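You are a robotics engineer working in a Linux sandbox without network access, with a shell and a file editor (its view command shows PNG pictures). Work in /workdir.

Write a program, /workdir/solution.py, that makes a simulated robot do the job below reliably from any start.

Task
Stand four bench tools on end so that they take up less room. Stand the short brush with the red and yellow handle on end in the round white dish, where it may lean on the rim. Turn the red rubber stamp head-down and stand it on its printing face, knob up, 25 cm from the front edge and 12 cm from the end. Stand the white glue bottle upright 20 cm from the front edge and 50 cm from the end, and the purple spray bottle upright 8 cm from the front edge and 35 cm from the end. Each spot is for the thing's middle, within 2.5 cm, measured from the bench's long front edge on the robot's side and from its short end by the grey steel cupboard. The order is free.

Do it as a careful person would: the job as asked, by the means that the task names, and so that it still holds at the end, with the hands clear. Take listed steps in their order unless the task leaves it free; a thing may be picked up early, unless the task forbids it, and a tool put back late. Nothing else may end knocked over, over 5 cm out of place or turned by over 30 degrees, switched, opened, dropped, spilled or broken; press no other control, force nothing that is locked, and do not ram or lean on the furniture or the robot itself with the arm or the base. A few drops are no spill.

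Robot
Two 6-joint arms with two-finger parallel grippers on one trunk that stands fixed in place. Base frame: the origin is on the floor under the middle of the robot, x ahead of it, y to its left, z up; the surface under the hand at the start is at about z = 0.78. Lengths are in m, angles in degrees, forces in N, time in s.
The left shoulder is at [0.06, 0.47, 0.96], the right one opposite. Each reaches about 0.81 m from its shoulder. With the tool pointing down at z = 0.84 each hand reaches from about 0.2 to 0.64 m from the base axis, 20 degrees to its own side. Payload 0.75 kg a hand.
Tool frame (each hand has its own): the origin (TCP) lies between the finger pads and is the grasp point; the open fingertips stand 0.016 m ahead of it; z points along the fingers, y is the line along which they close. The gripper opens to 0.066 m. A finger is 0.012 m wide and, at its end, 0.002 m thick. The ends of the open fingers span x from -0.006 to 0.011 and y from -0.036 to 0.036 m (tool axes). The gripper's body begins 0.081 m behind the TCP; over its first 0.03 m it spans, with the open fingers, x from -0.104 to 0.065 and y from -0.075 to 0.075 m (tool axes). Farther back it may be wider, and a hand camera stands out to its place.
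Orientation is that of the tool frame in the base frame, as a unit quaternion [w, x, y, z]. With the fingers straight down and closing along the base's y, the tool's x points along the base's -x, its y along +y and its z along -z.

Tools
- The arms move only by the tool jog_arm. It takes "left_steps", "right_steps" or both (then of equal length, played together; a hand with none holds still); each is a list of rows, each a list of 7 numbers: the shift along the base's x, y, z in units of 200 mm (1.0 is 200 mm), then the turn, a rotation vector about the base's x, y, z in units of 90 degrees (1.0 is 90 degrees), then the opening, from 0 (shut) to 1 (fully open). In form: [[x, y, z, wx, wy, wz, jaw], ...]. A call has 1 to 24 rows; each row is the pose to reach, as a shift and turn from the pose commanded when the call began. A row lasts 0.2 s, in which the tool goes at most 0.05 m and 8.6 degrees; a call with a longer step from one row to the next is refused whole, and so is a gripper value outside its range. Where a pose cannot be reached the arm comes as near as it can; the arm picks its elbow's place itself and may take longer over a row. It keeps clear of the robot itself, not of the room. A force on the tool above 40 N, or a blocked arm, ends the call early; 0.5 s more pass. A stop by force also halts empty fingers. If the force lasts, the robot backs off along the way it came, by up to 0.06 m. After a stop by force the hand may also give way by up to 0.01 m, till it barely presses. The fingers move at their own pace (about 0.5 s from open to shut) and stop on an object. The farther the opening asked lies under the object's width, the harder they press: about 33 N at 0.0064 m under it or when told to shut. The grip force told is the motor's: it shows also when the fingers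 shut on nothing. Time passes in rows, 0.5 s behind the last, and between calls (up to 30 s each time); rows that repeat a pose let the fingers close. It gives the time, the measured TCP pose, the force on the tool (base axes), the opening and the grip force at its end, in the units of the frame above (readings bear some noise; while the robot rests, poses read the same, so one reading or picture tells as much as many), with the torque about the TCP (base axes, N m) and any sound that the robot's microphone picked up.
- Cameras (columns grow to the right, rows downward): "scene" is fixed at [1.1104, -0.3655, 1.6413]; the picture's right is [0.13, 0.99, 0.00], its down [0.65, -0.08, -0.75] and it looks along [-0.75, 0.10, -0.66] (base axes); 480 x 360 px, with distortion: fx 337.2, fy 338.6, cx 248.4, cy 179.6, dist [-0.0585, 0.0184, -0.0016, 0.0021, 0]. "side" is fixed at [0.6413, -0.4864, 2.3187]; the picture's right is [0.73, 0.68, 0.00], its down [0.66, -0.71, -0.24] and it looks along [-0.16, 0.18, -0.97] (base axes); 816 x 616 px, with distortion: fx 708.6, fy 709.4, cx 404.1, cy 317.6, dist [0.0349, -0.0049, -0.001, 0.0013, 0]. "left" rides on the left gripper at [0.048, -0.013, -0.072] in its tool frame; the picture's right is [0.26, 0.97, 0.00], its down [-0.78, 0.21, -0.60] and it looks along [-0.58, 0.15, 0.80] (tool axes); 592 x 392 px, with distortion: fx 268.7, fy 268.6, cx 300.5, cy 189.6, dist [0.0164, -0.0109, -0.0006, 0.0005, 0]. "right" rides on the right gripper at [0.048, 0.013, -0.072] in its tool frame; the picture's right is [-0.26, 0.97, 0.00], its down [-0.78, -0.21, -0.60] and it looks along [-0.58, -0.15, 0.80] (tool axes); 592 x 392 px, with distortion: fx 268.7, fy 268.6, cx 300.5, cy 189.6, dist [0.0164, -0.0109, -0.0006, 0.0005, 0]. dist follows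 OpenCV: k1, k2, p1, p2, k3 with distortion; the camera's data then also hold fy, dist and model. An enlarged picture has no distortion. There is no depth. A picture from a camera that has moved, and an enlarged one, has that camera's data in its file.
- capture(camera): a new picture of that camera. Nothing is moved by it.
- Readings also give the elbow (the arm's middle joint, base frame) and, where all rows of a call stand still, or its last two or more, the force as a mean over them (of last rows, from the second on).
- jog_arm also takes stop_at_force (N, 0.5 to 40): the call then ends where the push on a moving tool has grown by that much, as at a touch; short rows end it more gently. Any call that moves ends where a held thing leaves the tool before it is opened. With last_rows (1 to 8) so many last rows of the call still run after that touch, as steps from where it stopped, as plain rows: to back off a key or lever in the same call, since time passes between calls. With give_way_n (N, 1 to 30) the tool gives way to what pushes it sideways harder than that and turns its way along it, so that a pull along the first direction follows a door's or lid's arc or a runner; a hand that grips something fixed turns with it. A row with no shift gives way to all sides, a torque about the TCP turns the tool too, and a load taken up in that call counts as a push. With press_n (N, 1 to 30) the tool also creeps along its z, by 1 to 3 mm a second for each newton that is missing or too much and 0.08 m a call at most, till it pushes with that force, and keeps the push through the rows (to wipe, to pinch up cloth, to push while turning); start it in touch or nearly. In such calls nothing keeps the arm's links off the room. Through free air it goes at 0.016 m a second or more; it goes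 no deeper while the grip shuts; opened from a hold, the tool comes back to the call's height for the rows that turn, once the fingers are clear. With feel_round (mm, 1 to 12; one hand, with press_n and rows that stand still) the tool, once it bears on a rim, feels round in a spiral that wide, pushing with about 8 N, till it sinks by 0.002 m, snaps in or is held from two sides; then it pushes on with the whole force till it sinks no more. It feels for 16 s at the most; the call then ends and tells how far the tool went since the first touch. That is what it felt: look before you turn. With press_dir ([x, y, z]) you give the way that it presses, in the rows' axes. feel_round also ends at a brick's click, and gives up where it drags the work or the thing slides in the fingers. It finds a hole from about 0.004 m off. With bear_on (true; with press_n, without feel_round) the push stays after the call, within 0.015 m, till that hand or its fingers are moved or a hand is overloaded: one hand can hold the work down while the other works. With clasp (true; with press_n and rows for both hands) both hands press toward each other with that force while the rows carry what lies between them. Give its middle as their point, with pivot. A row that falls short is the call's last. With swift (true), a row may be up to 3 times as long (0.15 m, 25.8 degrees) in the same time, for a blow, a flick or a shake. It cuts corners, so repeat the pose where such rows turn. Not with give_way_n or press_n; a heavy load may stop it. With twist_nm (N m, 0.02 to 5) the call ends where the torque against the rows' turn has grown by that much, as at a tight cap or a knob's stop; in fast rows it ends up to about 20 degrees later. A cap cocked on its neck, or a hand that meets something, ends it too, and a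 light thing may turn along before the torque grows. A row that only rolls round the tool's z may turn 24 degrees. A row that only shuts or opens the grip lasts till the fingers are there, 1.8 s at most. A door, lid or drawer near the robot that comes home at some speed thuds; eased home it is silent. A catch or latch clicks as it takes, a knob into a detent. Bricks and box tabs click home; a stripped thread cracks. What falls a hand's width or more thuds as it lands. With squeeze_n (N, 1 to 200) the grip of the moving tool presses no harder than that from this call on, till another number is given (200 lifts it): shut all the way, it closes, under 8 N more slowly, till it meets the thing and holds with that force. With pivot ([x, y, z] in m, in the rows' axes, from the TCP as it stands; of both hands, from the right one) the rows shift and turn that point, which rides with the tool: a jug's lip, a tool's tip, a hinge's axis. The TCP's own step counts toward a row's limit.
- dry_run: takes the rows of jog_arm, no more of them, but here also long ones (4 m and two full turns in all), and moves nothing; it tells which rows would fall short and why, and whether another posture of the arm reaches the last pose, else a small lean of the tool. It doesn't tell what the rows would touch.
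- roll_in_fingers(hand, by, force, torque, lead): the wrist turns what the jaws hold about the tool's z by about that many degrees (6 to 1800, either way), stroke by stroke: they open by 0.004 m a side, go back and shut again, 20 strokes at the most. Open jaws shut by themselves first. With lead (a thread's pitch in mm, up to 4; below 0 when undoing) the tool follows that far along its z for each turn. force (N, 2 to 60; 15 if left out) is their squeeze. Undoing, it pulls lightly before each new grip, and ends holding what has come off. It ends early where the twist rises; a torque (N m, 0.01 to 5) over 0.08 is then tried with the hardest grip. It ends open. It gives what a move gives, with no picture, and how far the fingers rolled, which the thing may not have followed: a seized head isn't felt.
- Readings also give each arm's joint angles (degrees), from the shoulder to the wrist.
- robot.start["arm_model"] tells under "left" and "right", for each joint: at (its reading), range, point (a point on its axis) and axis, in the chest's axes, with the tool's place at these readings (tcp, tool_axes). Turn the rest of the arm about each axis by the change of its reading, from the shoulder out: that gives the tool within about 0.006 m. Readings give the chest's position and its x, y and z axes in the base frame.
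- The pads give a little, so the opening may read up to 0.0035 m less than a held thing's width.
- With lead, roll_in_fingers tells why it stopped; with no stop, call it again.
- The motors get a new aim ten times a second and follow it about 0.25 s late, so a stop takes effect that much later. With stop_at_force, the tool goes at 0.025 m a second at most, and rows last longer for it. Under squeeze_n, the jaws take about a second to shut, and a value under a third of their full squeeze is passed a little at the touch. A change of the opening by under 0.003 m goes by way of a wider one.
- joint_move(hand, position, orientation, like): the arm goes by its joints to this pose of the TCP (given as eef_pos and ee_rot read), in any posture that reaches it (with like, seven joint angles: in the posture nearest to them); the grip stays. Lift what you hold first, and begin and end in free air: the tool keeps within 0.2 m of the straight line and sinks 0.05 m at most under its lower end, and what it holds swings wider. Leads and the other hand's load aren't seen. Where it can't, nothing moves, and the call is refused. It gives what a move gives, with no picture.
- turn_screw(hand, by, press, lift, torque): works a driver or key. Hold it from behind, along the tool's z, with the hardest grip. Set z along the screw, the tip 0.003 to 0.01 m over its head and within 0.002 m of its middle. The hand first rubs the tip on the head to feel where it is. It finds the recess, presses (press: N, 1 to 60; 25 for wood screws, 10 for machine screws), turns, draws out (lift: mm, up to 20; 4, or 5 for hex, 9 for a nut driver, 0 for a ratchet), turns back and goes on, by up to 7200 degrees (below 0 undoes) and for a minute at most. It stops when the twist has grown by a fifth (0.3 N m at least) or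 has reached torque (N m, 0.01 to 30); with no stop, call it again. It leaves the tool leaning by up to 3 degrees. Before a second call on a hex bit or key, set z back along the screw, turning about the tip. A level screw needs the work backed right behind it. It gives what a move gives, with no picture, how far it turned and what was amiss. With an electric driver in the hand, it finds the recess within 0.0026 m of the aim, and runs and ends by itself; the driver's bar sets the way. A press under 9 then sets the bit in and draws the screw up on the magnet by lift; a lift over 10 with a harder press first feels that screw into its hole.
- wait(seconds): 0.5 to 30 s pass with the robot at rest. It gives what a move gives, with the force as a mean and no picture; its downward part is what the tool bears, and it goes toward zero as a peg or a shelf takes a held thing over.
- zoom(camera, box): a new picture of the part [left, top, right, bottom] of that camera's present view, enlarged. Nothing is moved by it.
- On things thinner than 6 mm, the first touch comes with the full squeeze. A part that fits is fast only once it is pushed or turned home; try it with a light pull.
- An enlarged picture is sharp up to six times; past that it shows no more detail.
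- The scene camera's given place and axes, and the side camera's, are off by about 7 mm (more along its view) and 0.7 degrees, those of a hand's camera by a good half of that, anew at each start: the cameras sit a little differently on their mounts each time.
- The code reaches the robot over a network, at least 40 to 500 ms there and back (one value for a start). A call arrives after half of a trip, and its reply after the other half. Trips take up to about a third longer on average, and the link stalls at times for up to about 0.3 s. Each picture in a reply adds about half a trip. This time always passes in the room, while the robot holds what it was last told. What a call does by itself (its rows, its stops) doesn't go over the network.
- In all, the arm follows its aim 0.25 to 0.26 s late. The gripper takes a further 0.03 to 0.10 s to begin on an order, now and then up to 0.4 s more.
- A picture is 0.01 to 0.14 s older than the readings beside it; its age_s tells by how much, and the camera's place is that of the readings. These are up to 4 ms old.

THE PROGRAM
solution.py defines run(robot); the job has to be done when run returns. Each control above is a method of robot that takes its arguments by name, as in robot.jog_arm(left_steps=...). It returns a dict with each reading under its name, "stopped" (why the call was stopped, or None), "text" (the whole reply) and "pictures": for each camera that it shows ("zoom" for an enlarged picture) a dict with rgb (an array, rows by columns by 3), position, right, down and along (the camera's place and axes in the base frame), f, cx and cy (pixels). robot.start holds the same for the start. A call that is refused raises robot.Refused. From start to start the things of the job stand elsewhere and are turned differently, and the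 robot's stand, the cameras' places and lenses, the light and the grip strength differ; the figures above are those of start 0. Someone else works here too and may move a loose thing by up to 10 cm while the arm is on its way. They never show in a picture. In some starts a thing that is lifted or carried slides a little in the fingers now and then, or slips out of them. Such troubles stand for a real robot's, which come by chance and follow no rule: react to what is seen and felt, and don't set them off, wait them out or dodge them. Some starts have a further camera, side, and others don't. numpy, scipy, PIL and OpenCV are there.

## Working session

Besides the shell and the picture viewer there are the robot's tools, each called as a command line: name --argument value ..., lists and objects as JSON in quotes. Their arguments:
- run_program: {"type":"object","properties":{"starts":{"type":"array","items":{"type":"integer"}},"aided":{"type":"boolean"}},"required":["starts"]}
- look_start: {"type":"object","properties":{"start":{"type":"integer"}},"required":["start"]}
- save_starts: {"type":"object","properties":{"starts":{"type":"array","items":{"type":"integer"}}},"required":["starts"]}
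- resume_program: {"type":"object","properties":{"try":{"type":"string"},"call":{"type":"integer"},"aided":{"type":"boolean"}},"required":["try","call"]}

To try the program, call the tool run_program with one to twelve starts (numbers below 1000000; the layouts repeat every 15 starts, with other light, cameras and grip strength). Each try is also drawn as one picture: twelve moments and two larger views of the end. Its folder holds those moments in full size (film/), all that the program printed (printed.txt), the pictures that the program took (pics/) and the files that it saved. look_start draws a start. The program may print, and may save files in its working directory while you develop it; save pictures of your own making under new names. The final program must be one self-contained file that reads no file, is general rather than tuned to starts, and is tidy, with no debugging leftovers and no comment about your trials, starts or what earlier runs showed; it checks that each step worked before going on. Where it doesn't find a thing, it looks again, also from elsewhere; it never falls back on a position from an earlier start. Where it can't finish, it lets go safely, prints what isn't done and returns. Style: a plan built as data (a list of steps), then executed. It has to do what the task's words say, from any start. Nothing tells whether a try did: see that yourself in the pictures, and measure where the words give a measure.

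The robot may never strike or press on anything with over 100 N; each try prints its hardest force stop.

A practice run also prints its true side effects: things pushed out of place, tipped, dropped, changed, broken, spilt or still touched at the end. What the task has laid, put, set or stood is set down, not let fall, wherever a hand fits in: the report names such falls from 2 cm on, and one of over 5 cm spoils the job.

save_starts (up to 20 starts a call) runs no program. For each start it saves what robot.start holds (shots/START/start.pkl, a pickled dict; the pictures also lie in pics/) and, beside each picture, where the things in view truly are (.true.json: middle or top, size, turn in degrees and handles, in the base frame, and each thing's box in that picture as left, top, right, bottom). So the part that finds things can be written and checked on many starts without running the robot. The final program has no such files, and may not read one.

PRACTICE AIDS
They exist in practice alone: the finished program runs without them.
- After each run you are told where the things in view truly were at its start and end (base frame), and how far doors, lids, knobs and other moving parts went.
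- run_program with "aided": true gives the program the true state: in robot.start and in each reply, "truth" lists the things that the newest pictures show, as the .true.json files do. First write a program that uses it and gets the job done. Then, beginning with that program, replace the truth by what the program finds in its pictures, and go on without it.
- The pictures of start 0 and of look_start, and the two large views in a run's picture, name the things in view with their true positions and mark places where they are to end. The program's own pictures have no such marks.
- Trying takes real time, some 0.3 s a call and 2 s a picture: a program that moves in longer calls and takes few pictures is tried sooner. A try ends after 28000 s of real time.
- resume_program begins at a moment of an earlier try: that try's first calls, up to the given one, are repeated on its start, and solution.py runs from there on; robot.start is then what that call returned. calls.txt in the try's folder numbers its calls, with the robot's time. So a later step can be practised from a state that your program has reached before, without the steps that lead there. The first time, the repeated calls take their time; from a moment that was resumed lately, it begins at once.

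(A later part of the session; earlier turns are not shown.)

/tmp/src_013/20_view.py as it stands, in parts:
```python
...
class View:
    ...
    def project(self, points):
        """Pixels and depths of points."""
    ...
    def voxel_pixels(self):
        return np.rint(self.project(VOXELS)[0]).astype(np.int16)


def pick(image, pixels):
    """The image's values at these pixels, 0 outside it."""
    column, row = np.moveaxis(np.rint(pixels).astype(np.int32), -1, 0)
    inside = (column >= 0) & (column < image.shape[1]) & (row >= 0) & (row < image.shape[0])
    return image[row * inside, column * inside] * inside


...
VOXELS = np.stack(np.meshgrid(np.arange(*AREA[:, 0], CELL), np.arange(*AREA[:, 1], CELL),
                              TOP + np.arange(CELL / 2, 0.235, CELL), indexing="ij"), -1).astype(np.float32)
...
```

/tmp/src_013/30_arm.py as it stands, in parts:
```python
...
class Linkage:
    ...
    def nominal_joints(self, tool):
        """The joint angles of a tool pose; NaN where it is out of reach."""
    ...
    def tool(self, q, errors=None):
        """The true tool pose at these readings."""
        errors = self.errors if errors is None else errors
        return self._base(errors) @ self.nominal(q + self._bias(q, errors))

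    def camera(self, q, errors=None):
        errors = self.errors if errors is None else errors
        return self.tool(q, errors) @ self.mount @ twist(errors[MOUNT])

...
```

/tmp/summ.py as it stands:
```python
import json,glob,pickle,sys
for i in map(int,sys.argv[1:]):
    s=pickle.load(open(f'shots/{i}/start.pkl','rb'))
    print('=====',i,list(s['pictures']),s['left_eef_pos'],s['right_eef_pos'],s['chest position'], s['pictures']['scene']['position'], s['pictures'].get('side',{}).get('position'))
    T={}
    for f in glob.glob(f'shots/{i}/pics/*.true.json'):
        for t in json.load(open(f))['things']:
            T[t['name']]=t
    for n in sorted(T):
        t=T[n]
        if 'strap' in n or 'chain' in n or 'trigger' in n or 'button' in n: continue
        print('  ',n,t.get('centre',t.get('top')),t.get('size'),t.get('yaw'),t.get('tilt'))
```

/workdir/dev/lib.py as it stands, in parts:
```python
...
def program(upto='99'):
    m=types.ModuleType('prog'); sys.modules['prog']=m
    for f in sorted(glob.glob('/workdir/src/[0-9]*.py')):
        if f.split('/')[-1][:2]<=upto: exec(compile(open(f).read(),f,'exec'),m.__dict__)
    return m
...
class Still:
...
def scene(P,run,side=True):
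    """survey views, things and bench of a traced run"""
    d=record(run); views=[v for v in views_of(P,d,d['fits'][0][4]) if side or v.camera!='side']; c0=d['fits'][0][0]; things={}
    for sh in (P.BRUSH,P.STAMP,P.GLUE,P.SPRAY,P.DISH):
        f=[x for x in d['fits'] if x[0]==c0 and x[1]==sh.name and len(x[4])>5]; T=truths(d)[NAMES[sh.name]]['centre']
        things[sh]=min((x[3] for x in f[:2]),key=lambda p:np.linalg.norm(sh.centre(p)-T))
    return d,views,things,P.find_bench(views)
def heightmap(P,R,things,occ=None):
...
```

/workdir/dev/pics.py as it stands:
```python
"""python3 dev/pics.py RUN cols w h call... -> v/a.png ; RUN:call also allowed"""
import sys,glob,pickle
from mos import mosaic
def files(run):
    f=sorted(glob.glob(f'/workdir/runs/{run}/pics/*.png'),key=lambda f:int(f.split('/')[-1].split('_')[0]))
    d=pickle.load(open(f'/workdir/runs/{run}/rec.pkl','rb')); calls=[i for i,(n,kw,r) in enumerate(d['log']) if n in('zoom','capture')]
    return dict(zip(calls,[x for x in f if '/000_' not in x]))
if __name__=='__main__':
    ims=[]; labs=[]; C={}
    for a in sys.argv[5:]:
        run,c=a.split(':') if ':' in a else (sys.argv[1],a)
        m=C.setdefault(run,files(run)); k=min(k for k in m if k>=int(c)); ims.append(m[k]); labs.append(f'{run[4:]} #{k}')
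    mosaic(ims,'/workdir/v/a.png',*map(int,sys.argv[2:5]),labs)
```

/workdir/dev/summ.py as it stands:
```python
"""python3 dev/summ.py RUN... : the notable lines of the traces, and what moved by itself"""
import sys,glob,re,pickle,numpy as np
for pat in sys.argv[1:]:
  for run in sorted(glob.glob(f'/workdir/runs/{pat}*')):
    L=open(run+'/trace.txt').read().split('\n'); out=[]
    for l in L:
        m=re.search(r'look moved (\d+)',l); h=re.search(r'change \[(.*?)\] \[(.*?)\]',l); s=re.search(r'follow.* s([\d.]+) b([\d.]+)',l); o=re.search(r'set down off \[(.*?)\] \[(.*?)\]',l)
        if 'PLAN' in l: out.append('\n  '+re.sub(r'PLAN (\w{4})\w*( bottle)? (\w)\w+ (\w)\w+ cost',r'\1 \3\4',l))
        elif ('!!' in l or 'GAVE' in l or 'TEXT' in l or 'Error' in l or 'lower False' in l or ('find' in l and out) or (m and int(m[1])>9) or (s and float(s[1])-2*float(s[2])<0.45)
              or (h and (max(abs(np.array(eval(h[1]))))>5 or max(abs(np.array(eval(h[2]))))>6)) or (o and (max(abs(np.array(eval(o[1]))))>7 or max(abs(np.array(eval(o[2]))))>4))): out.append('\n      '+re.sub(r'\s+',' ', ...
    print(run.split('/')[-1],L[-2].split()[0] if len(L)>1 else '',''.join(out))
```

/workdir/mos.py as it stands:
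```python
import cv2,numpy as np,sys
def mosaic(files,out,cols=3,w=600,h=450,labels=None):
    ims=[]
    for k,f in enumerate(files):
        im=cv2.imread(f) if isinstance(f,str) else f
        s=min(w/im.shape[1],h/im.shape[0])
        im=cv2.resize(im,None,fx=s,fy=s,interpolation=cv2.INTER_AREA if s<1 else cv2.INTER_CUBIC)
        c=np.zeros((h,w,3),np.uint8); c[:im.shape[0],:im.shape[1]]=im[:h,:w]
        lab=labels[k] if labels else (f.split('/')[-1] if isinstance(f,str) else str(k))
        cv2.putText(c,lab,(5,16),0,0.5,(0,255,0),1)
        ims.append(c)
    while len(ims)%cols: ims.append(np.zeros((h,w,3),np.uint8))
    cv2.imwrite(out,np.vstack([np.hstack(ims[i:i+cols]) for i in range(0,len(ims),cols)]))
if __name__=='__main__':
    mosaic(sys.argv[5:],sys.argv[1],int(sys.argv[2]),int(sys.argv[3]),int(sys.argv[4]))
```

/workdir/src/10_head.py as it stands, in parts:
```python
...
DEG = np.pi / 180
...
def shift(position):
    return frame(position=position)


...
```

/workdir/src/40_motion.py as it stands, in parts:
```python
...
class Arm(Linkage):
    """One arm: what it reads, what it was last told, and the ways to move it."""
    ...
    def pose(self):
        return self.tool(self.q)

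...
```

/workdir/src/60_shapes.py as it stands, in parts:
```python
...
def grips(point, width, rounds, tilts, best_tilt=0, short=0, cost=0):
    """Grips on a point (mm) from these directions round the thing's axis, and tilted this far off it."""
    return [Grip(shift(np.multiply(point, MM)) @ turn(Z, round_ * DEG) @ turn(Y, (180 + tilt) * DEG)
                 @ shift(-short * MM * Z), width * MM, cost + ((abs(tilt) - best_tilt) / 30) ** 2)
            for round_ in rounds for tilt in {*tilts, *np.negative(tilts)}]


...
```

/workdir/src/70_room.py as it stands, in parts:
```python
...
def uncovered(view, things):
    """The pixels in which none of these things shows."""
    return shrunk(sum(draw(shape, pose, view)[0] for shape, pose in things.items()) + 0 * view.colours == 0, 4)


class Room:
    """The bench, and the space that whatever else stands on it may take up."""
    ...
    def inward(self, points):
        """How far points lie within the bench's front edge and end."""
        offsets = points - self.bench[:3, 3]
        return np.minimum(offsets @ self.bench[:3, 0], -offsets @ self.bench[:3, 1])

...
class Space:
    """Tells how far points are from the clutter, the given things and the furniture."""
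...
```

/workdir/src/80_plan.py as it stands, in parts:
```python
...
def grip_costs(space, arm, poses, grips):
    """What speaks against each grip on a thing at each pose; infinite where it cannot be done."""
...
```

```bash
cd /workdir; python3 dev/summ.py 015_start7 015_start9 015_start10 015_start14 | cut -c1-150 | grep -v "find \|follow"; for r in 11 12; do echo == $r; grep -m1 -A22 "PLAN brush" runs/015_start$r/trace.txt | cut -c1-170; done
```

```text
015_start7 #323 
  #43 brus rf 1.0 at [0,5,99] tilt 75
  #92 glue rf 0.3 at [0,0,144] tilt 0
  #127 spra lf 0.6 at [-1,0,178] tilt 10
      #145 in hand e214 s0.62 b0.02 change [-6,1,-18] [0,-1,2] c[293,276,896] tilt 1 | err [3,-3,3] true tilt 2 foot -1 w23.9
      #148 GAVE UP
      #150 !! perform Trouble('the spray bottle has slid in the fingers')
  #191 spra lf 0.6 at [-1,0,178] tilt 10
  #229 stam ls 11.1 at [0,-2,60] tilt 100
  #273 stam lf 1.3 at [0,-2,61] tilt 60
015_start9 #444 
  #43 brus rs 7.7 at [0,5,37] tilt 105
  #84 brus rf 1.3 at [0,5,99] tilt 75
  #140 glue rf 0.4 at [0,0,144] tilt 0
  #176 spra lf 0.3 at [0,0,178] tilt 0
      #198 in hand e268 s0.69 b0.03 change [3,-1,-17] [-2,0,0] c[274,225,896] tilt 2 | err [7,-1,3] true tilt 0 foot 0 w23.6
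      #202 GAVE UP
      #204 !! perform Trouble('the spray bottle has slid in the fingers')
  #247 spra lf 0.3 at [0,0,178] tilt 0
  #287 stam ls 7.9 at [0,-2,60] tilt 100
  #331 stam lf 1.9 at [0,-2,61] tilt 50
      #350 !! send Trouble('stopped in row 1 (left hand): the held thing left the tool; the commanded pose is now the measured one')
      #350 !! travel Trouble('stopped in row 1 (left hand): the held thing left the tool; the commanded pose is now the measured one')
      #352 !! perform Trouble('stopped in row 1 (left hand): the held thing left the tool; the commanded pose is now the measured one')
  #394 stam lf 1.2 at [0,2,61] tilt 60
015_start10 #467 
  #44 brus lf 5.3 at [0,5,87] tilt 75
  #94 glue rf 0.4 at [0,0,144] tilt 0
  #131 spra lf 6.3 at [2,0,178] tilt 20
      #153 in hand e291 s0.71 b0.02 change [-6,1,-24] [0,1,0] c[348,260,891] tilt 0 | err [3,-3,-1] true tilt 0 foot 0 w23.8
      #157 GAVE UP
      #159 !! perform Trouble('the spray bottle has slid in the fingers')
  #202 spra lf 0.9 at [-1,0,178] tilt 10
      #222 in hand e236 s0.64 b0.02 change [5,0,-15] [-3,-1,1] c[349,267,897] tilt 3 | err [3,-1,2] true tilt 2 foot 1 w32.1
      #226 GAVE UP
      #228 !! perform Trouble('the spray bottle has slid in the fingers')
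  #271 spra lf 0.6 at [-1,0,178] tilt 10
      #289 in hand e270 s0.68 b0.02 change [-6,-1,-22] [0,-1,0] c[351,266,892] tilt 0 | err [4,-4,-1] true tilt 1 foot 0 w24.0
      #292 GAVE UP
      #294 !! perform Trouble('the spray bottle has slid in the fingers')
  #335 spra lf 0.6 at [-1,0,178] tilt 10
  #370 stam ls 11.2 at [0,2,59] tilt 110
  #416 stam lf 1.2 at [0,2,61] tilt 60
015_start14 #333 
  #43 brus rf 3.9 at [0,5,97] tilt 85
  #95 glue rf 0.2 at [0,0,144] tilt 0
  #133 spra lf 0.6 at [-1,0,178] tilt 10
      #152 in hand e276 s0.80 b0.02 change [-6,-1,-18] [-1,1,0] c[293,267,893] tilt 1 | err [3,-3,1] true tilt 0 foot 0 w32.3
      #155 GAVE UP
      #157 !! perform Trouble('the spray bottle has slid in the fingers')
  #198 spra lf 0.6 at [-1,0,178] tilt 10
  #236 stam ls 8.4 at [0,-2,60] tilt 100
  #282 stam lf 1.1 at [0,-2,61] tilt 60
      #306 in hand e187 s0.96 b0.03 change [1,-1,-3] [-1,22,1] c[460,150,805] tilt 68 | err [2,0,-1] true tilt 67 foot -2 w25.7
== 11
#43 PLAN brush left final cost 1.6 at [0,5,99] tilt 75
#47   travel left [46,21,99,19,57,86] off [-1,1,-1]
#48   glance match 15/24 [0,0,0] [0,0,1]
#50   follow brush e238 s0.96 b0.03 c[289,79,790] tilt 90 | err [-2,-1,0] true tilt 0 foot 0
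#50   look moved 0
#52   glance match 7/11 [0,0,0] [0,0,0]
#54   follow brush e202 s0.94 b0.02 c[289,80,790] tilt 90 | err [-2,0,0] true tilt 0 foot 0
#54   look moved 0
#58   lower True 0.4/6 98.3/5 98.0/12 98.2/1 tip 2.1
#59   grasp w25.8 off [1,-1,-2]
#62   glance no match of 7
#64   in hand e165 s0.93 b0.02 change [1,1,-2] [0,-1,0] c[289,78,810] tilt 92 | err [-2,-1,-1] true tilt 0 foot 20 w25.7
#69   travel left [66,44,75,-80,73,114] off [-1,0,-1]
#70   glance no match of 3
#72   in hand e221 s0.84 b0.03 change [-3,0,-2] [0,5,0] c[466,48,905] tilt 5 | err [-2,0,0] true tilt 96 foot 58 w25.6
#73   glance no match of 3
#75   follow dish e70 s0.77 b0.01 c[451,44,803] tilt 0 | err [-2,1,0] true tilt 0 foot 0
#75   look moved 2
#86   lower True 93.6/3 92.9/4 90.9/5 86.6/4 82.6/5 82.3/6 82.3/7 82.0/9 82.4/-1 tip 104.5
#86   set down off [3,-5,0] [0,-1,-1]
#89   glance match 9/12 [0,0,-1] [1,0,-1]
#91   follow brush e20 s0.09 b0.06 c[466,41,854] tilt 4 | err [41,4,31] true tilt 155 foot 6
#93   follow brush e16 s0.07 b0.08 c[466,42,854] tilt 3 | err [41,5,31] true tilt 155 foot 6
== 12
#44 PLAN brush right final cost 2.2 at [0,5,87] tilt 75
#47   travel right [47,44,58,9,88,54] off [3,2,-4]
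#48   glance match 33/46 [-1,0,0] [1,0,1]
#50   follow brush e198 s0.93 b0.08 c[341,-65,790] tilt 90 | err [2,1,0] true tilt 0 foot 0
#50   look moved 1
#52   glance match 16/30 [0,0,0] [0,0,1]
#54   follow brush e168 s0.88 b0.07 c[341,-65,790] tilt 90 | err [2,1,0] true tilt 0 foot 0
#54   look moved 0
#59   lower True 94.4/4 93.2/3 92.9/8 92.9/12 92.9/-2 tip 1.5
#60   grasp w28.8 off [1,-2,-1]
#63   glance match 12/19 [0,0,0] [0,0,0]
#65   in hand e138 s0.85 b0.05 change [0,2,-1] [-1,1,-1] c[340,-68,810] tilt 89 | err [2,1,-1] true tilt 0 foot 20 w28.8
#69   travel right [65,45,74,-91,60,116] off [1,-1,1]
#70   glance no match of 6
#72   in hand e197 s0.75 b0.02 change [-2,0,1] [1,-1,0] c[482,-3,906] tilt 2 | err [1,1,-1] true tilt 89 foot 61 w28.8
#73   glance no match of 5
#75   follow dish e85 s0.85 b0.01 c[470,-2,803] tilt 0 | err [2,1,0] true tilt 0 foot 0
#75   look moved 2
#84   lower True 89.2/5 86.5/5 82.7/5 81.6/7 81.6/7 81.6/8 81.5/-2 tip 92.2
#84   set down off [0,5,0] [0,-1,1]
#87   glance no match of 9
#89   follow brush e28 s0.11 b0.04 c[485,-3,854] tilt 4 | err [46,-2,31] true tilt 155 foot 6
#91   follow brush e21 s0.09 b0.04 c[485,-4,855] tilt 3 | err [46,-3,32] true tilt 155 foot 6
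```

```bash
cd /workdir; grep -m1 -A24 "PLAN spray" runs/015_start13/trace.txt | cut -c1-170; grep -n "PLAN" runs/015_start11/trace.txt | cut -c1-100 | head -30
```

```text
#193 PLAN spray bottle left final cost 0.5 at [-1,0,178] tilt 10
#195   travel right [-20,-30,90,0,100,0] off [1,3,-1]
#198   travel left [49,-5,100,-9,75,51] off [-1,-2,1]
#199   glance match 28/49 [0,0,0] [-1,0,0]
#201   follow spray bottle e261 s0.65 b0.04 c[328,218,892] tilt 0 | err [-6,0,0] true tilt 0 foot 0
#201   look moved 1
#203   glance match 8/20 [0,0,0] [0,0,0]
#205   follow spray bottle e270 s0.73 b0.04 c[327,218,892] tilt 0 | err [-7,0,0] true tilt 0 foot 0
#205   look moved 1
#208   grasp w32.4 off [-2,1,-2]
#211   glance match 10/16 [0,0,0] [0,0,-1]
#213   in hand e215 s0.61 b0.03 change [-1,-2,3] [-1,1,1] c[330,219,917] tilt 2 | err [-8,0,2] true tilt 1 foot 21 w32.4
#215   travel left [63,34,58,-5,77,19] off [-1,1,1]
#216   glance match 17/18 [0,0,0] [0,1,0]
#218   in hand e154 s0.57 b0.04 change [0,0,-7] [0,0,3] c[322,2,901] tilt 1 | err [-7,-1,2] true tilt 2 foot 5 w32.3
#224   lower True 74.4/-1 72.0/-4 71.9/8 72.1/-6 tip 172.5
#224   set down off [2,-1,0] [0,0,0]
#227   glance match 41/76 [0,0,0] [0,0,0]
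#229   follow spray bottle e220 s0.69 b0.04 c[328,4,893] tilt 0 | err [-5,0,1] true tilt 0 foot 0
#229   look moved 5
#231 review bare 0.02/0.72 0.01/0.82 0.00/1.00 0.02/0.67 0.05/0.92
#231 !! plan_transfer Blocked('no hand gets at it')
#231 !! perform Blocked('no hand gets at it')
#231 !! plan_transfer Blocked('no hand gets at it')
#231 !! perform Blocked('no hand gets at it')
7:#43 PLAN brush left final cost 1.6 at [0,5,99] tilt 75
55:#135 PLAN glue bottle right final cost 0.5 at [0,0,144] tilt 0
90:#200 PLAN glue bottle right final cost 0.5 at [0,0,144] tilt 0
132:#280 PLAN stamp left stage cost 8.9 at [0,-2,60] tilt 100
175:#367 PLAN stamp left final cost 1.9 at [0,-2,61] tilt 50
217:#451 PLAN stamp left final cost 3.6 at [0,2,61] tilt 60
259:#533 PLAN stamp left final cost 0.6 at [0,2,61] tilt 60
301:#614 PLAN stamp left final cost 3.6 at [0,2,61] tilt 60
343:#697 PLAN stamp left final cost 0.9 at [0,-2,61] tilt 60
385:#779 PLAN stamp left final cost 3.6 at [0,2,61] tilt 60
427:#862 PLAN stamp left final cost 0.9 at [0,2,61] tilt 60
469:#943 PLAN stamp left final cost 3.5 at [0,2,61] tilt 60
511:#1026 PLAN stamp left final cost 1.0 at [0,2,61] tilt 60
553:#1107 PLAN stamp left final cost 3.5 at [0,2,61] tilt 60
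595:#1191 PLAN stamp left final cost 1.0 at [0,2,61] tilt 60
637:#1272 PLAN stamp left final cost 3.5 at [0,2,61] tilt 60
679:#1353 PLAN stamp left final cost 0.8 at [0,2,61] tilt 60
721:#1434 PLAN stamp left final cost 3.5 at [0,2,61] tilt 60
763:#1517 PLAN stamp left final cost 0.9 at [0,-2,61] tilt 60
805:#1599 PLAN stamp left final cost 3.5 at [0,-2,61] tilt 60
```

```bash
cd /workdir; grep -A70 "^#231 review" runs/015_start13/trace.txt | grep -v "glance\|follow" | cut -c1-170 | head -44; echo; sed -n 160,216p runs/015_start11/trace.txt | grep -v "glance\|follow" | cut -c1-150 | head -30
```

```text
#231 review bare 0.02/0.72 0.01/0.82 0.00/1.00 0.02/0.67 0.05/0.92
#231 !! plan_transfer Blocked('no hand gets at it')
#231 !! perform Blocked('no hand gets at it')
#231 !! plan_transfer Blocked('no hand gets at it')
#231 !! perform Blocked('no hand gets at it')
#231 PLAN spray bottle right final cost 2.2 at [2,0,178] tilt 20
#233   travel left [-20,-30,90,0,100,0] off [-2,-2,-2]
#237   travel right [49,38,39,22,99,-81] off [2,1,-5]
#240   look moved 3
#244   look moved 1
#247   grasp w32.9 off [-1,0,3]
#252   in hand e165 s0.57 b0.04 change [0,-1,2] [1,1,-2] c[328,5,910] tilt 1 | err [-7,-1,1] true tilt 0 foot 16 w32.9
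#258   travel right [-21,1,108,7,50,-19] off [3,-1,1]
#261   in hand e280 s0.72 b0.03 change [0,0,-2] [0,-1,2] c[464,-601,906] tilt 0 | err [-5,2,1] true tilt 1 foot 11 w32.9
#269   lower True 67.1/2 63.7/2 60.7/4 60.3/6 59.9/9 60.1/-6 tip 162.9
#269   set down off [9,0,0] [0,-2,0]
#274   look moved 5
#276 review bare 0.04/0.65 0.02/0.66 0.00/0.92 0.05/0.76 0.06/0.89
#276 PLAN spray bottle right final cost 0.8 at [1,0,178] tilt 10
#279   travel right [-21,2,92,4,75,-13] off [1,0,1]
#282   look moved 0
#286   look moved 1
#288   grasp w32.6 off [-1,0,1]
#293   in hand e305 s0.73 b0.03 change [1,-1,2] [0,0,1] c[466,-599,914] tilt 0 | err [-5,2,1] true tilt 1 foot 20 w32.6
#298   travel right [56,35,55,10,84,-63] off [2,2,-7]
#301   in hand e211 s0.67 b0.03 change [-1,0,-3] [1,0,1] c[327,1,897] tilt 2 | err [-7,0,2] true tilt 1 foot 2 w32.3
#309   lower True 71.6/-6 68.9/-0 64.0/0 64.2/7 64.1/9 64.4/-8 tip 166.6
#309   set down off [1,5,0] [1,0,0]
#314   look moved 6
#316 review bare 0.03/0.70 0.01/0.70 0.00/1.00 0.02/0.69 0.05/0.94
#316 !! plan_transfer Blocked('no hand gets at it')
#316 !! perform Blocked('no hand gets at it')
#316 !! plan_transfer Blocked('no hand gets at it')
#316 !! perform Blocked('no hand gets at it')
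#316 PLAN spray bottle right final cost 1.9 at [1,0,178] tilt 10
#319   travel right [54,38,37,11,100,-64] off [2,0,-6]
#322   look moved 0
#326   look moved 1
#329   grasp w32.6 off [1,0,0]
#334   in hand e193 s0.63 b0.02 change [0,-1,3] [1,0,0] c[328,4,919] tilt 1 | err [-7,0,2] true tilt 0 foot 25 w32.6
#340   travel right [-18,6,100,1,63,2] off [3,0,0]
#343   in hand e276 s0.70 b0.03 change [0,0,-2] [0,0,0] c[463,-599,906] tilt 0 | err [-4,2,1] true tilt 1 foot 13 w32.6
#351   lower True 67.7/2 64.4/1 62.0/2 59.1/5 59.2/7 58.7/14 59.2/-5 tip 162.5
#351   set down off [6,-5,0] [-1,-1,0]

#367   find brush none 
#367   find dish e554 s0.72 b0.01 c[451,43,803] tilt 0 | err [-2,0,0] true tilt 0 foot 0
#367   find glue bottle e537 s0.95 b0.00 c[457,-98,868] tilt 0 | err [-3,-1,1] true tilt 0 foot 0
#367   find spray bottle e924 s0.69 b0.03 c[313,261,893] tilt 1 | err [-3,-2,1] true tilt 0 foot 0
#367   find stamp e666 s0.83 b0.05 c[493,179,795] tilt 90 | err [-3,0,0] true tilt 90 foot 0
#367 review bare 0.05/0.83 0.05/0.83 0.08/0.18 0.16/0.40 0.27/0.15
#367 !! plan_transfer Blocked('no hand gets at it')
#367 !! perform Blocked('no hand gets at it')
#367 PLAN stamp left final cost 1.9 at [0,-2,61] tilt 50
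#370   travel left [10,35,86,46,65,-115] off [3,-1,-1]
#373   look moved 1
#377   look moved 0
#380   grasp w26.5 off [-1,1,0]
#385   in hand e162 s0.94 b0.02 change [1,-1,-1] [-1,-1,-2] c[496,179,816] tilt 89 | err [-2,1,0] true tilt 90 foot 21 w26.5
#392   travel left [8,22,117,82,35,61] off [0,-2,2]
#395   in hand e121 s0.86 b0.03 change [0,0,-1] [-2,2,0] c[499,279,833] tilt 2 | err [-2,1,0] true tilt 2 foot 16 w26.4
#404   lower True 49.1/4 46.5/4 42.8/5 41.3/6 40.9/9 40.6/13 40.9/-2 tip 52.2
#404   set down off [0,-2,0] [0,0,0]
#409   look moved 1
#411   travel left [-20,-30,90,0,100,0] off [-3,1,3]
#451   find brush none 
#451   find dish e546 s0.72 b0.01 c[452,43,803] tilt 0 | err [-1,0,0] true tilt 0 foot 0
#451   find glue bottle e530 s0.96 b0.00 c[457,-98,868] tilt 0 | err [-3,-1,1] true tilt 0 foot 0
#451   find spray bottle e917 s0.69 b0.03 c[313,261,893] tilt 1 | err [-3,-2,1] true tilt 0 foot 0
#451   find stamp e363 s0.80 b0.08 c[498,278,816] tilt 0 | err [-2,0,0] true tilt 0 foot 0
#451 review bare 0.08/0.19 0.08/0.80 0.11/0.10 0.26/0.16 0.05/0.12
#451 !! plan_transfer Blocked('no hand gets at it')
#451 !! perform Blocked('no hand gets at it')
```

View /workdir/runs/015_start13/film.png

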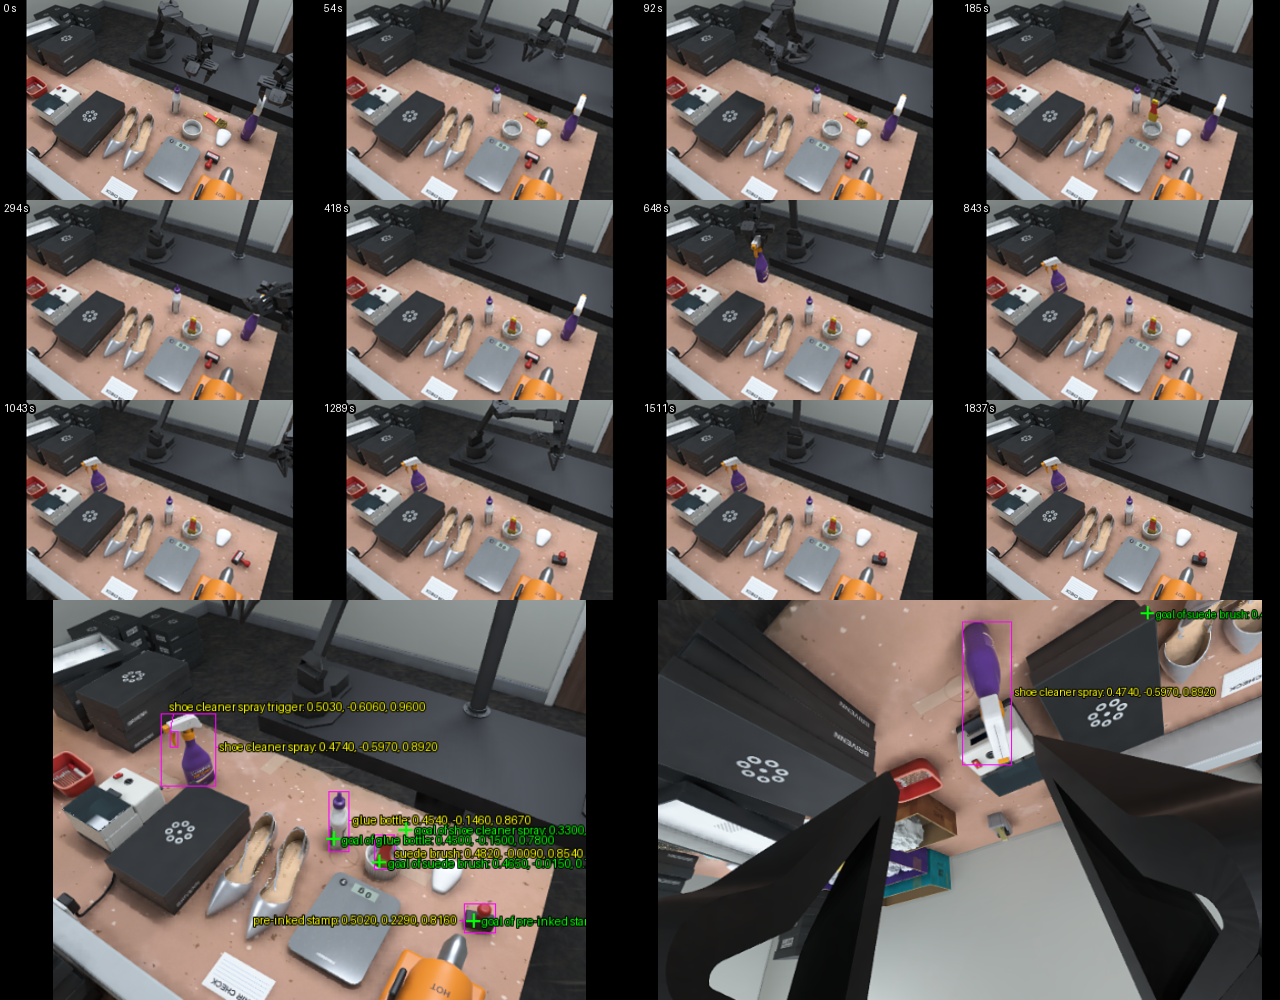

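```bash
cd /workdir; cat dev/rows.py | head -20; python3 dev/rows.py 015_start11 left 76 89 brush | cut -c1-190; python3 dev/rows.py 015_start12 right 76 87 brush| cut -c1-190; grep -h "set down off" runs/014*/trace.txt | awk '{print $5}' | tr '\n' ' '; echo; grep -h "set down off" runs/015_start{7,8,9,10,14}/trace.txt | awk '{print $5}' | tr '\n' ' '
```

```text
import pickle,sys
d=pickle.load(open(f'/workdir/runs/{sys.argv[1]}/rec.pkl','rb')); s=sys.argv[2]; name=sys.argv[5] if len(sys.argv)>5 else None
for i in range(int(sys.argv[3]),min(int(sys.argv[4])+1,len(d['log']))):
    n,kw,r=d['log'][i]
    if n=='jog_arm' and s+'_steps' in kw: print(i,len(kw[s+'_steps']),r['t'],r[s+'_eef_pos'],r[s+'_ft_force'],r[s+'_grip_width'],r[s+'_finger_force'],r['stopped'] or '')
    elif name:
        for t in r.get('truth') or []:
            if name in t['name'] and 'tilt' in t: print(i,n,kw.get('camera'),t['centre'],t['yaw'],t['tilt'],t['foot_top_z']); break
76 6 162.2 [0.4526, 0.0454, 0.9321] [7.3, -18.6, -6.2] 0.0256 33.2 
77 2 163.2 [0.4512, 0.0481, 0.9311] [10.2, -18.0, -6.7] 0.0256 33.5 
78 11 166.0 [0.4518, 0.0444, 0.8936] [-8.0, 16.1, 3.3] 0.0256 33.0 
79 2 166.9 [0.4522, 0.0431, 0.8929] [0.8, -2.0, 4.2] 0.0256 33.1 
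80 2 167.9 [0.4521, 0.0435, 0.8909] [-0.6, 0.1, 4.7] 0.0256 33.2 
81 2 168.9 [0.452, 0.0436, 0.8866] [-2.3, 4.1, 3.7] 0.0256 33.3 
82 2 169.8 [0.4518, 0.044, 0.8826] [-2.8, 5.5, 5.1] 0.0256 32.9 
83 2 170.8 [0.4521, 0.0436, 0.8823] [-4.4, 7.3, 6.0] 0.0256 32.9 
84 2 171.8 [0.4526, 0.043, 0.8823] [-5.9, 13.1, 7.2] 0.0256 32.6 
85 2 172.8 [0.4527, 0.0424, 0.882] [-5.8, 13.7, 9.3] 0.0256 32.9 
86 2 173.8 [0.4528, 0.0422, 0.8824] [-1.9, 3.7, -0.8] 0.0256 32.8 
87 3 175.5 [0.4527, 0.0424, 0.882] [-0.5, 1.9, -0.6] 0.0486 0.1 
88 12 178.5 [0.3744, 0.0242, 0.906] [6.0, -16.0, -7.7] 0.0486 0.1 
89 capture left [0.425, 0.037, 0.823] 11.0 155 [0.786, 0.86]
76 3 162.1 [0.4701, 0.0086, 0.9342] [-6.4, -18.2, 3.5] 0.0288 32.8 
77 3 163.3 [0.4734, 0.0066, 0.9351] [4.4, 12.1, -3.4] 0.0288 33.3 
78 12 166.3 [0.4704, 0.0105, 0.8892] [-6.8, -14.5, 4.9] 0.0288 33.2 
79 2 167.2 [0.4704, 0.0105, 0.8865] [-6.7, -15.2, 5.3] 0.0288 32.7 
80 2 168.2 [0.47, 0.0106, 0.8827] [-6.4, -16.4, 5.3] 0.0288 32.8 
81 2 169.2 [0.4702, 0.0112, 0.8816] [-7.9, -16.7, 7.2] 0.0288 33.0 
82 2 170.1 [0.4706, 0.012, 0.8816] [-6.3, -14.6, 7.2] 0.0288 33.1 
83 2 171.1 [0.4709, 0.0128, 0.8816] [-4.9, -13.9, 8.5] 0.0288 32.7 
84 2 172.1 [0.4708, 0.0132, 0.8815] [2.0, 6.4, -1.5] 0.0288 32.3 
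85 3 173.4 [0.4698, 0.0137, 0.8811] [-2.1, -6.9, 0.2] 0.0469 0.0 
86 12 176.4 [0.3863, 0.0113, 0.8967] [5.8, 17.3, -9.6] 0.0469 0.0 
87 capture right [0.439, -0.001, 0.823] -6.0 155 [0.786, 0.86]
[1,3,0] [3,2,0] [2,4,0] [6,-2,0] [2,-2,0] [5,-3,0] [1,0,0] [1,-1,0] [-3,-3,0] [4,-2,0] [3,-4,0] [4,1,0] [4,3,0] [4,6,0] [3,-1,0] [-1,-1,0] [3,1,0] [2,3,0] [5,1,0] [1,-2,0] [2,-1,0] [2,-2,0] [3,-4,0] [-2,1,0] [0,-1,0] [2,-1,0] [4,-1,0] [2,2,0] [1,6,0] [5,-2,0] [3,-1,0] [5,-3,0] 
[3,4,0] [1,1,0] [2,-6,0] [2,0,0] [1,-2,0] [4,-3,0] [4,2,0] [1,-3,0] [3,-3,0] [6,-2,0] [0,-1,0] [2,5,0] [-2,2,0] [-3,-2,0] [-1,1,0] [0,-2,0] [2,-3,0] [1,2,0] [5,1,0] [1,-2,0] [2,-2,0] [3,4,0] [2,4,0] [-1,-6,0] [0,-1,0] [2,-2,0] 
```

```bash
cd /workdir; python3 dev/pics.py 015_start11 4 330 280 70 71 72 75 89 90 91 015_start12:70 015_start12:71 015_start12:87 015_start12:88 015_start12:89
```

```text
(no output)
```

View /workdir/v/a.png

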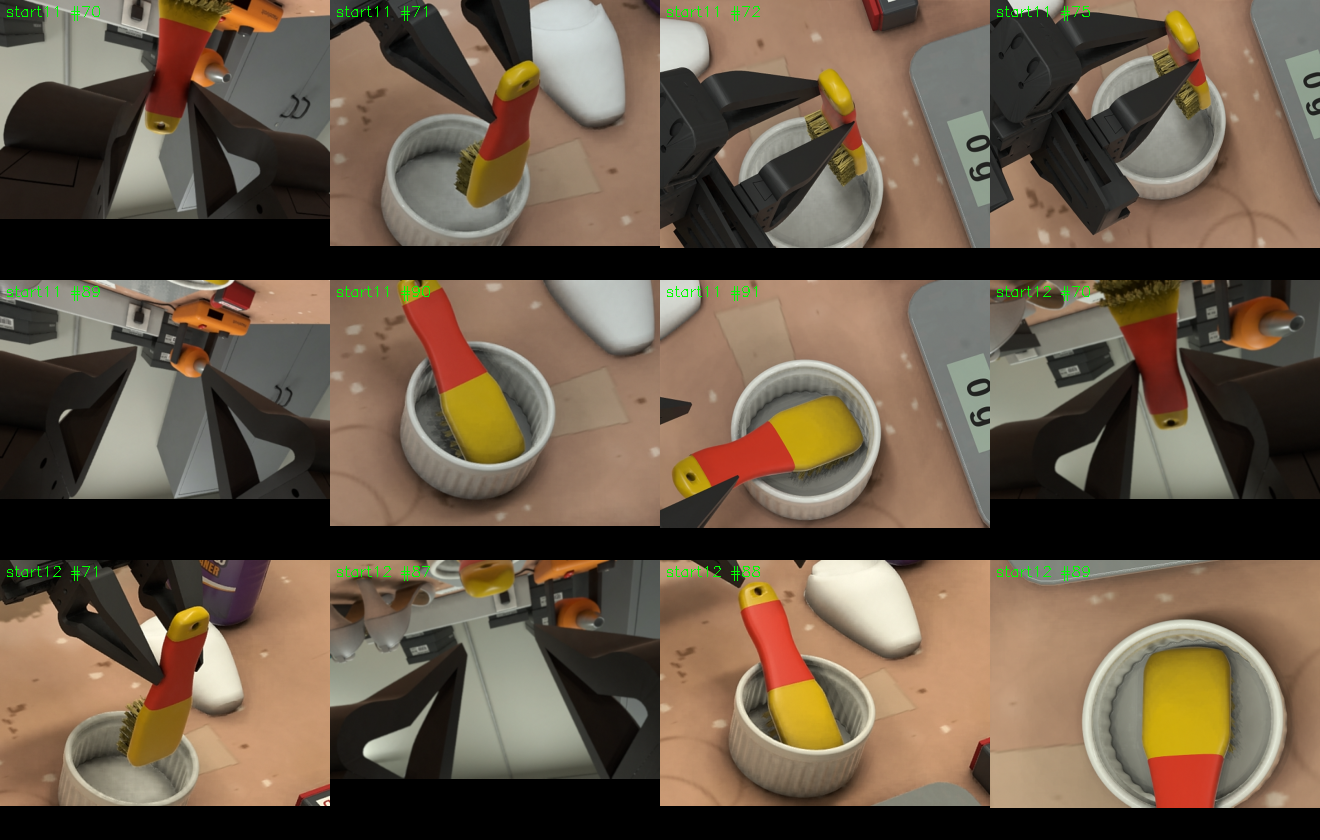

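```bash
cd /workdir; cat > /tmp/b1.py <<'E'
from dev.lib import *
from mos import mosaic
P=program('90'); DEG=P.DEG; Z=P.Z; ims=[]
for run,sh in (('015_start11',P.SPRAY),('015_start13',P.STAMP)):
    d,views,things,B=scene(P,run); R=P.Room(B,views,things); rob=Still(d['log'][0][2]); arms=[P.Arm(rob,s) for s in ('left','right')]
    ims.append(heightmap(P,R,things))
    for label,keep in (('all',[k for k in things if k is not sh]),('dish only',[P.DISH])):
        S=P.Space(R,{k:things[k] for k in keep})
        for a in arms:
            c=P.grip_costs(S,a,things[sh][None],sh.grips)[0]; o=np.argsort(c)[:5]
            print(run,label,a.side,[('%.1f'%c[k],int(np.degrees(np.arccos(-sh.grips[k].tool[2,2])))) for k in o if np.isfinite(c[k])])
    a=arms[0]
    if sh is P.SPRAY:
        for g in sh.grips:
            t=things[sh]@g.tool; st=np.stack([t,t@P.HOVER,P.shift(0.05*Z)@t]); print((a.nominal_joints(st)/DEG).round().tolist())
mosaic(ims,'v/a.png',2,660,380,['']*6)
E
python3 /tmp/b1.py
```

```text
015_start11 all left []
015_start11 all right []
015_start11 dish only left []
015_start11 dish only right []
[[38.0, -2.0, 112.0, 0.0, 69.0, 38.0], [38.0, -5.0, 99.0, 0.0, 85.0, 38.0], [38.0, -4.0, 105.0, 0.0, 79.0, 38.0]]
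[[35.0, 4.0, 106.0, 6.0, 78.0, 33.0], [34.0, 2.0, 91.0, 6.0, 94.0, 33.0], [35.0, 1.0, 99.0, 6.0, 87.0, 34.0]]
[[47.0, -10.0, 124.0, -18.0, 53.0, 56.0], [52.0, -18.0, 116.0, -16.0, 70.0, 56.0], [47.0, -13.0, 117.0, -16.0, 63.0, 53.0]]
[[32.0, 9.0, 100.0, 11.0, 87.0, 30.0], [30.0, 11.0, 83.0, 11.0, 103.0, 30.0], [32.0, 7.0, 94.0, 11.0, 96.0, 31.0]]
[[43.0, -6.0, 118.0, -7.0, 61.0, 46.0], [44.0, -12.0, 108.0, -7.0, 77.0, 45.0], [43.0, -9.0, 111.0, -7.0, 70.0, 44.0]]
[[38.0, -2.0, 112.0, 0.0, 69.0, -142.0], [38.0, -5.0, 99.0, 0.0, 85.0, -142.0], [38.0, -4.0, 105.0, 0.0, 79.0, -142.0]]
[[43.0, -6.0, 118.0, -7.0, 61.0, -134.0], [44.0, -12.0, 108.0, -7.0, 77.0, -135.0], [43.0, -9.0, 111.0, -7.0, 70.0, -136.0]]
[[32.0, 9.0, 100.0, 11.0, 87.0, -150.0], [30.0, 11.0, 83.0, 11.0, 103.0, -150.0], [32.0, 7.0, 94.0, 11.0, 96.0, -149.0]]
[[47.0, -10.0, 124.0, -18.0, 53.0, -124.0], [52.0, -18.0, 116.0, -16.0, 70.0, -124.0], [47.0, -13.0, 117.0, -16.0, 63.0, -127.0]]
[[35.0, 4.0, 106.0, 6.0, 78.0, -147.0], [34.0, 2.0, 91.0, 6.0, 94.0, -147.0], [35.0, 1.0, 99.0, 6.0, 87.0, -146.0]]
015_start13 all left []
015_start13 all right []
015_start13 dish only left []
015_start13 dish only right []
```

View /workdir/v/a.png

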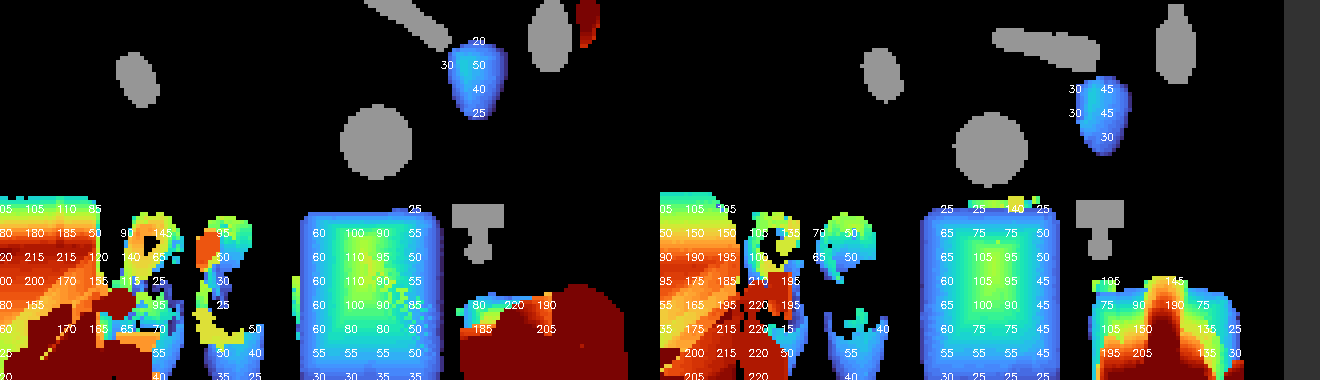

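```bash
cd /workdir; cat > /tmp/b2.py <<'E'
from dev.lib import *
from mos import mosaic
P=program('90'); DEG=P.DEG; Z=P.Z; ims=[]
N={0:' ',1:'.',2:'r',4:'y',8:'o',16:'p',32:'w',64:'d',128:'x'}
for run,(px,py) in (('015_start11',(590,15)),('015_start13',(1015-660,203))):
    d,views,things,B=scene(P,run); R=P.Room(B,views,things); i,j=(py+140)//4,(px+140)//4
    print(run,P.VOXELS[i,j,0],[v.camera[:2] for v in views])
    unc=[P.uncovered(v,things) for v in views]
    for k in list(range(0,6))+list(range(6,40,4)):
        p=P.VOXELS[i,j,k]; row=''
        for v,u in zip(views,unc):
            pix=v.voxel_pixels[i,j,k]; c=int(P.pick(v.colours,pix[None])[0]); eye=v.pose[:3,3]; behind=eye+(p-eye)*(eye[2]-P.TOP)/max(eye[2]-p[2],1e-3)
            row+=('T' if c and not P.pick(u,pix[None])[0] else '-' if c and R.inward(behind)<0.01 else N[c])+' '
        print('%3d'%(k*5),row,R.votes[i,j,k],R.free[i,j,k])
    for v in views:
        c,z=v.project(P.VOXELS[i,j,:1].astype(float)); c=c[0]
        if (c>0).all() and (c<v.size).all():
            h=0.09*v.focal[0]/z[0]; s=110/h; M=np.array([[s,0,110-s*c[0]],[0,s,110-s*c[1]]]); im=cv2.warpAffine(v.rgb[:,:,::-1],M,(220,220)); cv2.circle(im,(110,110),3,(0,255,0),1); ims.append(im)
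mosaic(ims[:18],'v/a.png',6,220,220,['']*18)
E
python3 /tmp/b2.py
```

```text
015_start11 [0.29  0.31  0.783] ['sc', 'sc', 'sc', 'si', 'si', 'si', 'le', 'le', 'le', 'le', 'le', 'ri', 'ri', 'ri', 'ri', 'ri']
  0   T T   T T T d d T T     T      2 False
  5   T T   T T T d d T T     T      2 False
 10   T T   T T T d d T T     T      2 False
 15   T T   T T T d d T T     T      2 False
 20   T T   T T T d d T T     T      2 False
 25   T T     T T d d T T     T      2 False
 30   T T     T T d d T T     T      2 False
 50   T T     . T d d T T     T      1 True
 70   T T     . T d d T T     T      1 True
 90   T T     T - d - T -     T      1 False
110   T T     T - d   T -     T      1 False
130   T T     T T d   T T     T      1 False
150   T T     T T d   T       T      1 False
170   T T     - T d   -       T      1 False
190   - -     - T d   -       T      1 False
015_start13 [0.525 0.015 0.783] ['sc', 'sc', 'sc', 'si', 'si', 'si', 'le', 'le', 'le', 'le', 'le', 'ri', 'ri', 'ri', 'ri', 'ri']
  0 w x . . . . T . . d T . T T . T  -5 True
  5 . . . . . . T . . d T . T T . T  -9 True
 10 . . . . . . T . . d T . T . . .  -11 True
 15 . . . . . . d d . d T d T . . d  -4 True
 20 . . . . . . d d . d d d T . . d  -3 True
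 25 . . . . . . w w . d w d T . . w  -3 True
 30 . . . . . . w w . d w w T . . w  -3 True
 50 T T T . . . w w w x w w w w . w  5 False
 70 T T T w w w   w w . w w w w . w  8 False
 90 T T T w w w   d w w d w d T . w  9 False
110 T T T w w w   d d w d   d T . w  8 True
130 T T T w w w   d w w d   d T T w  9 False
150 T T T w w     d . w d   d T T d  6 True
170 T T T w w     d . w d   d . T w  5 True
190 T T T w w     d . . d   d .   .  1 True
```

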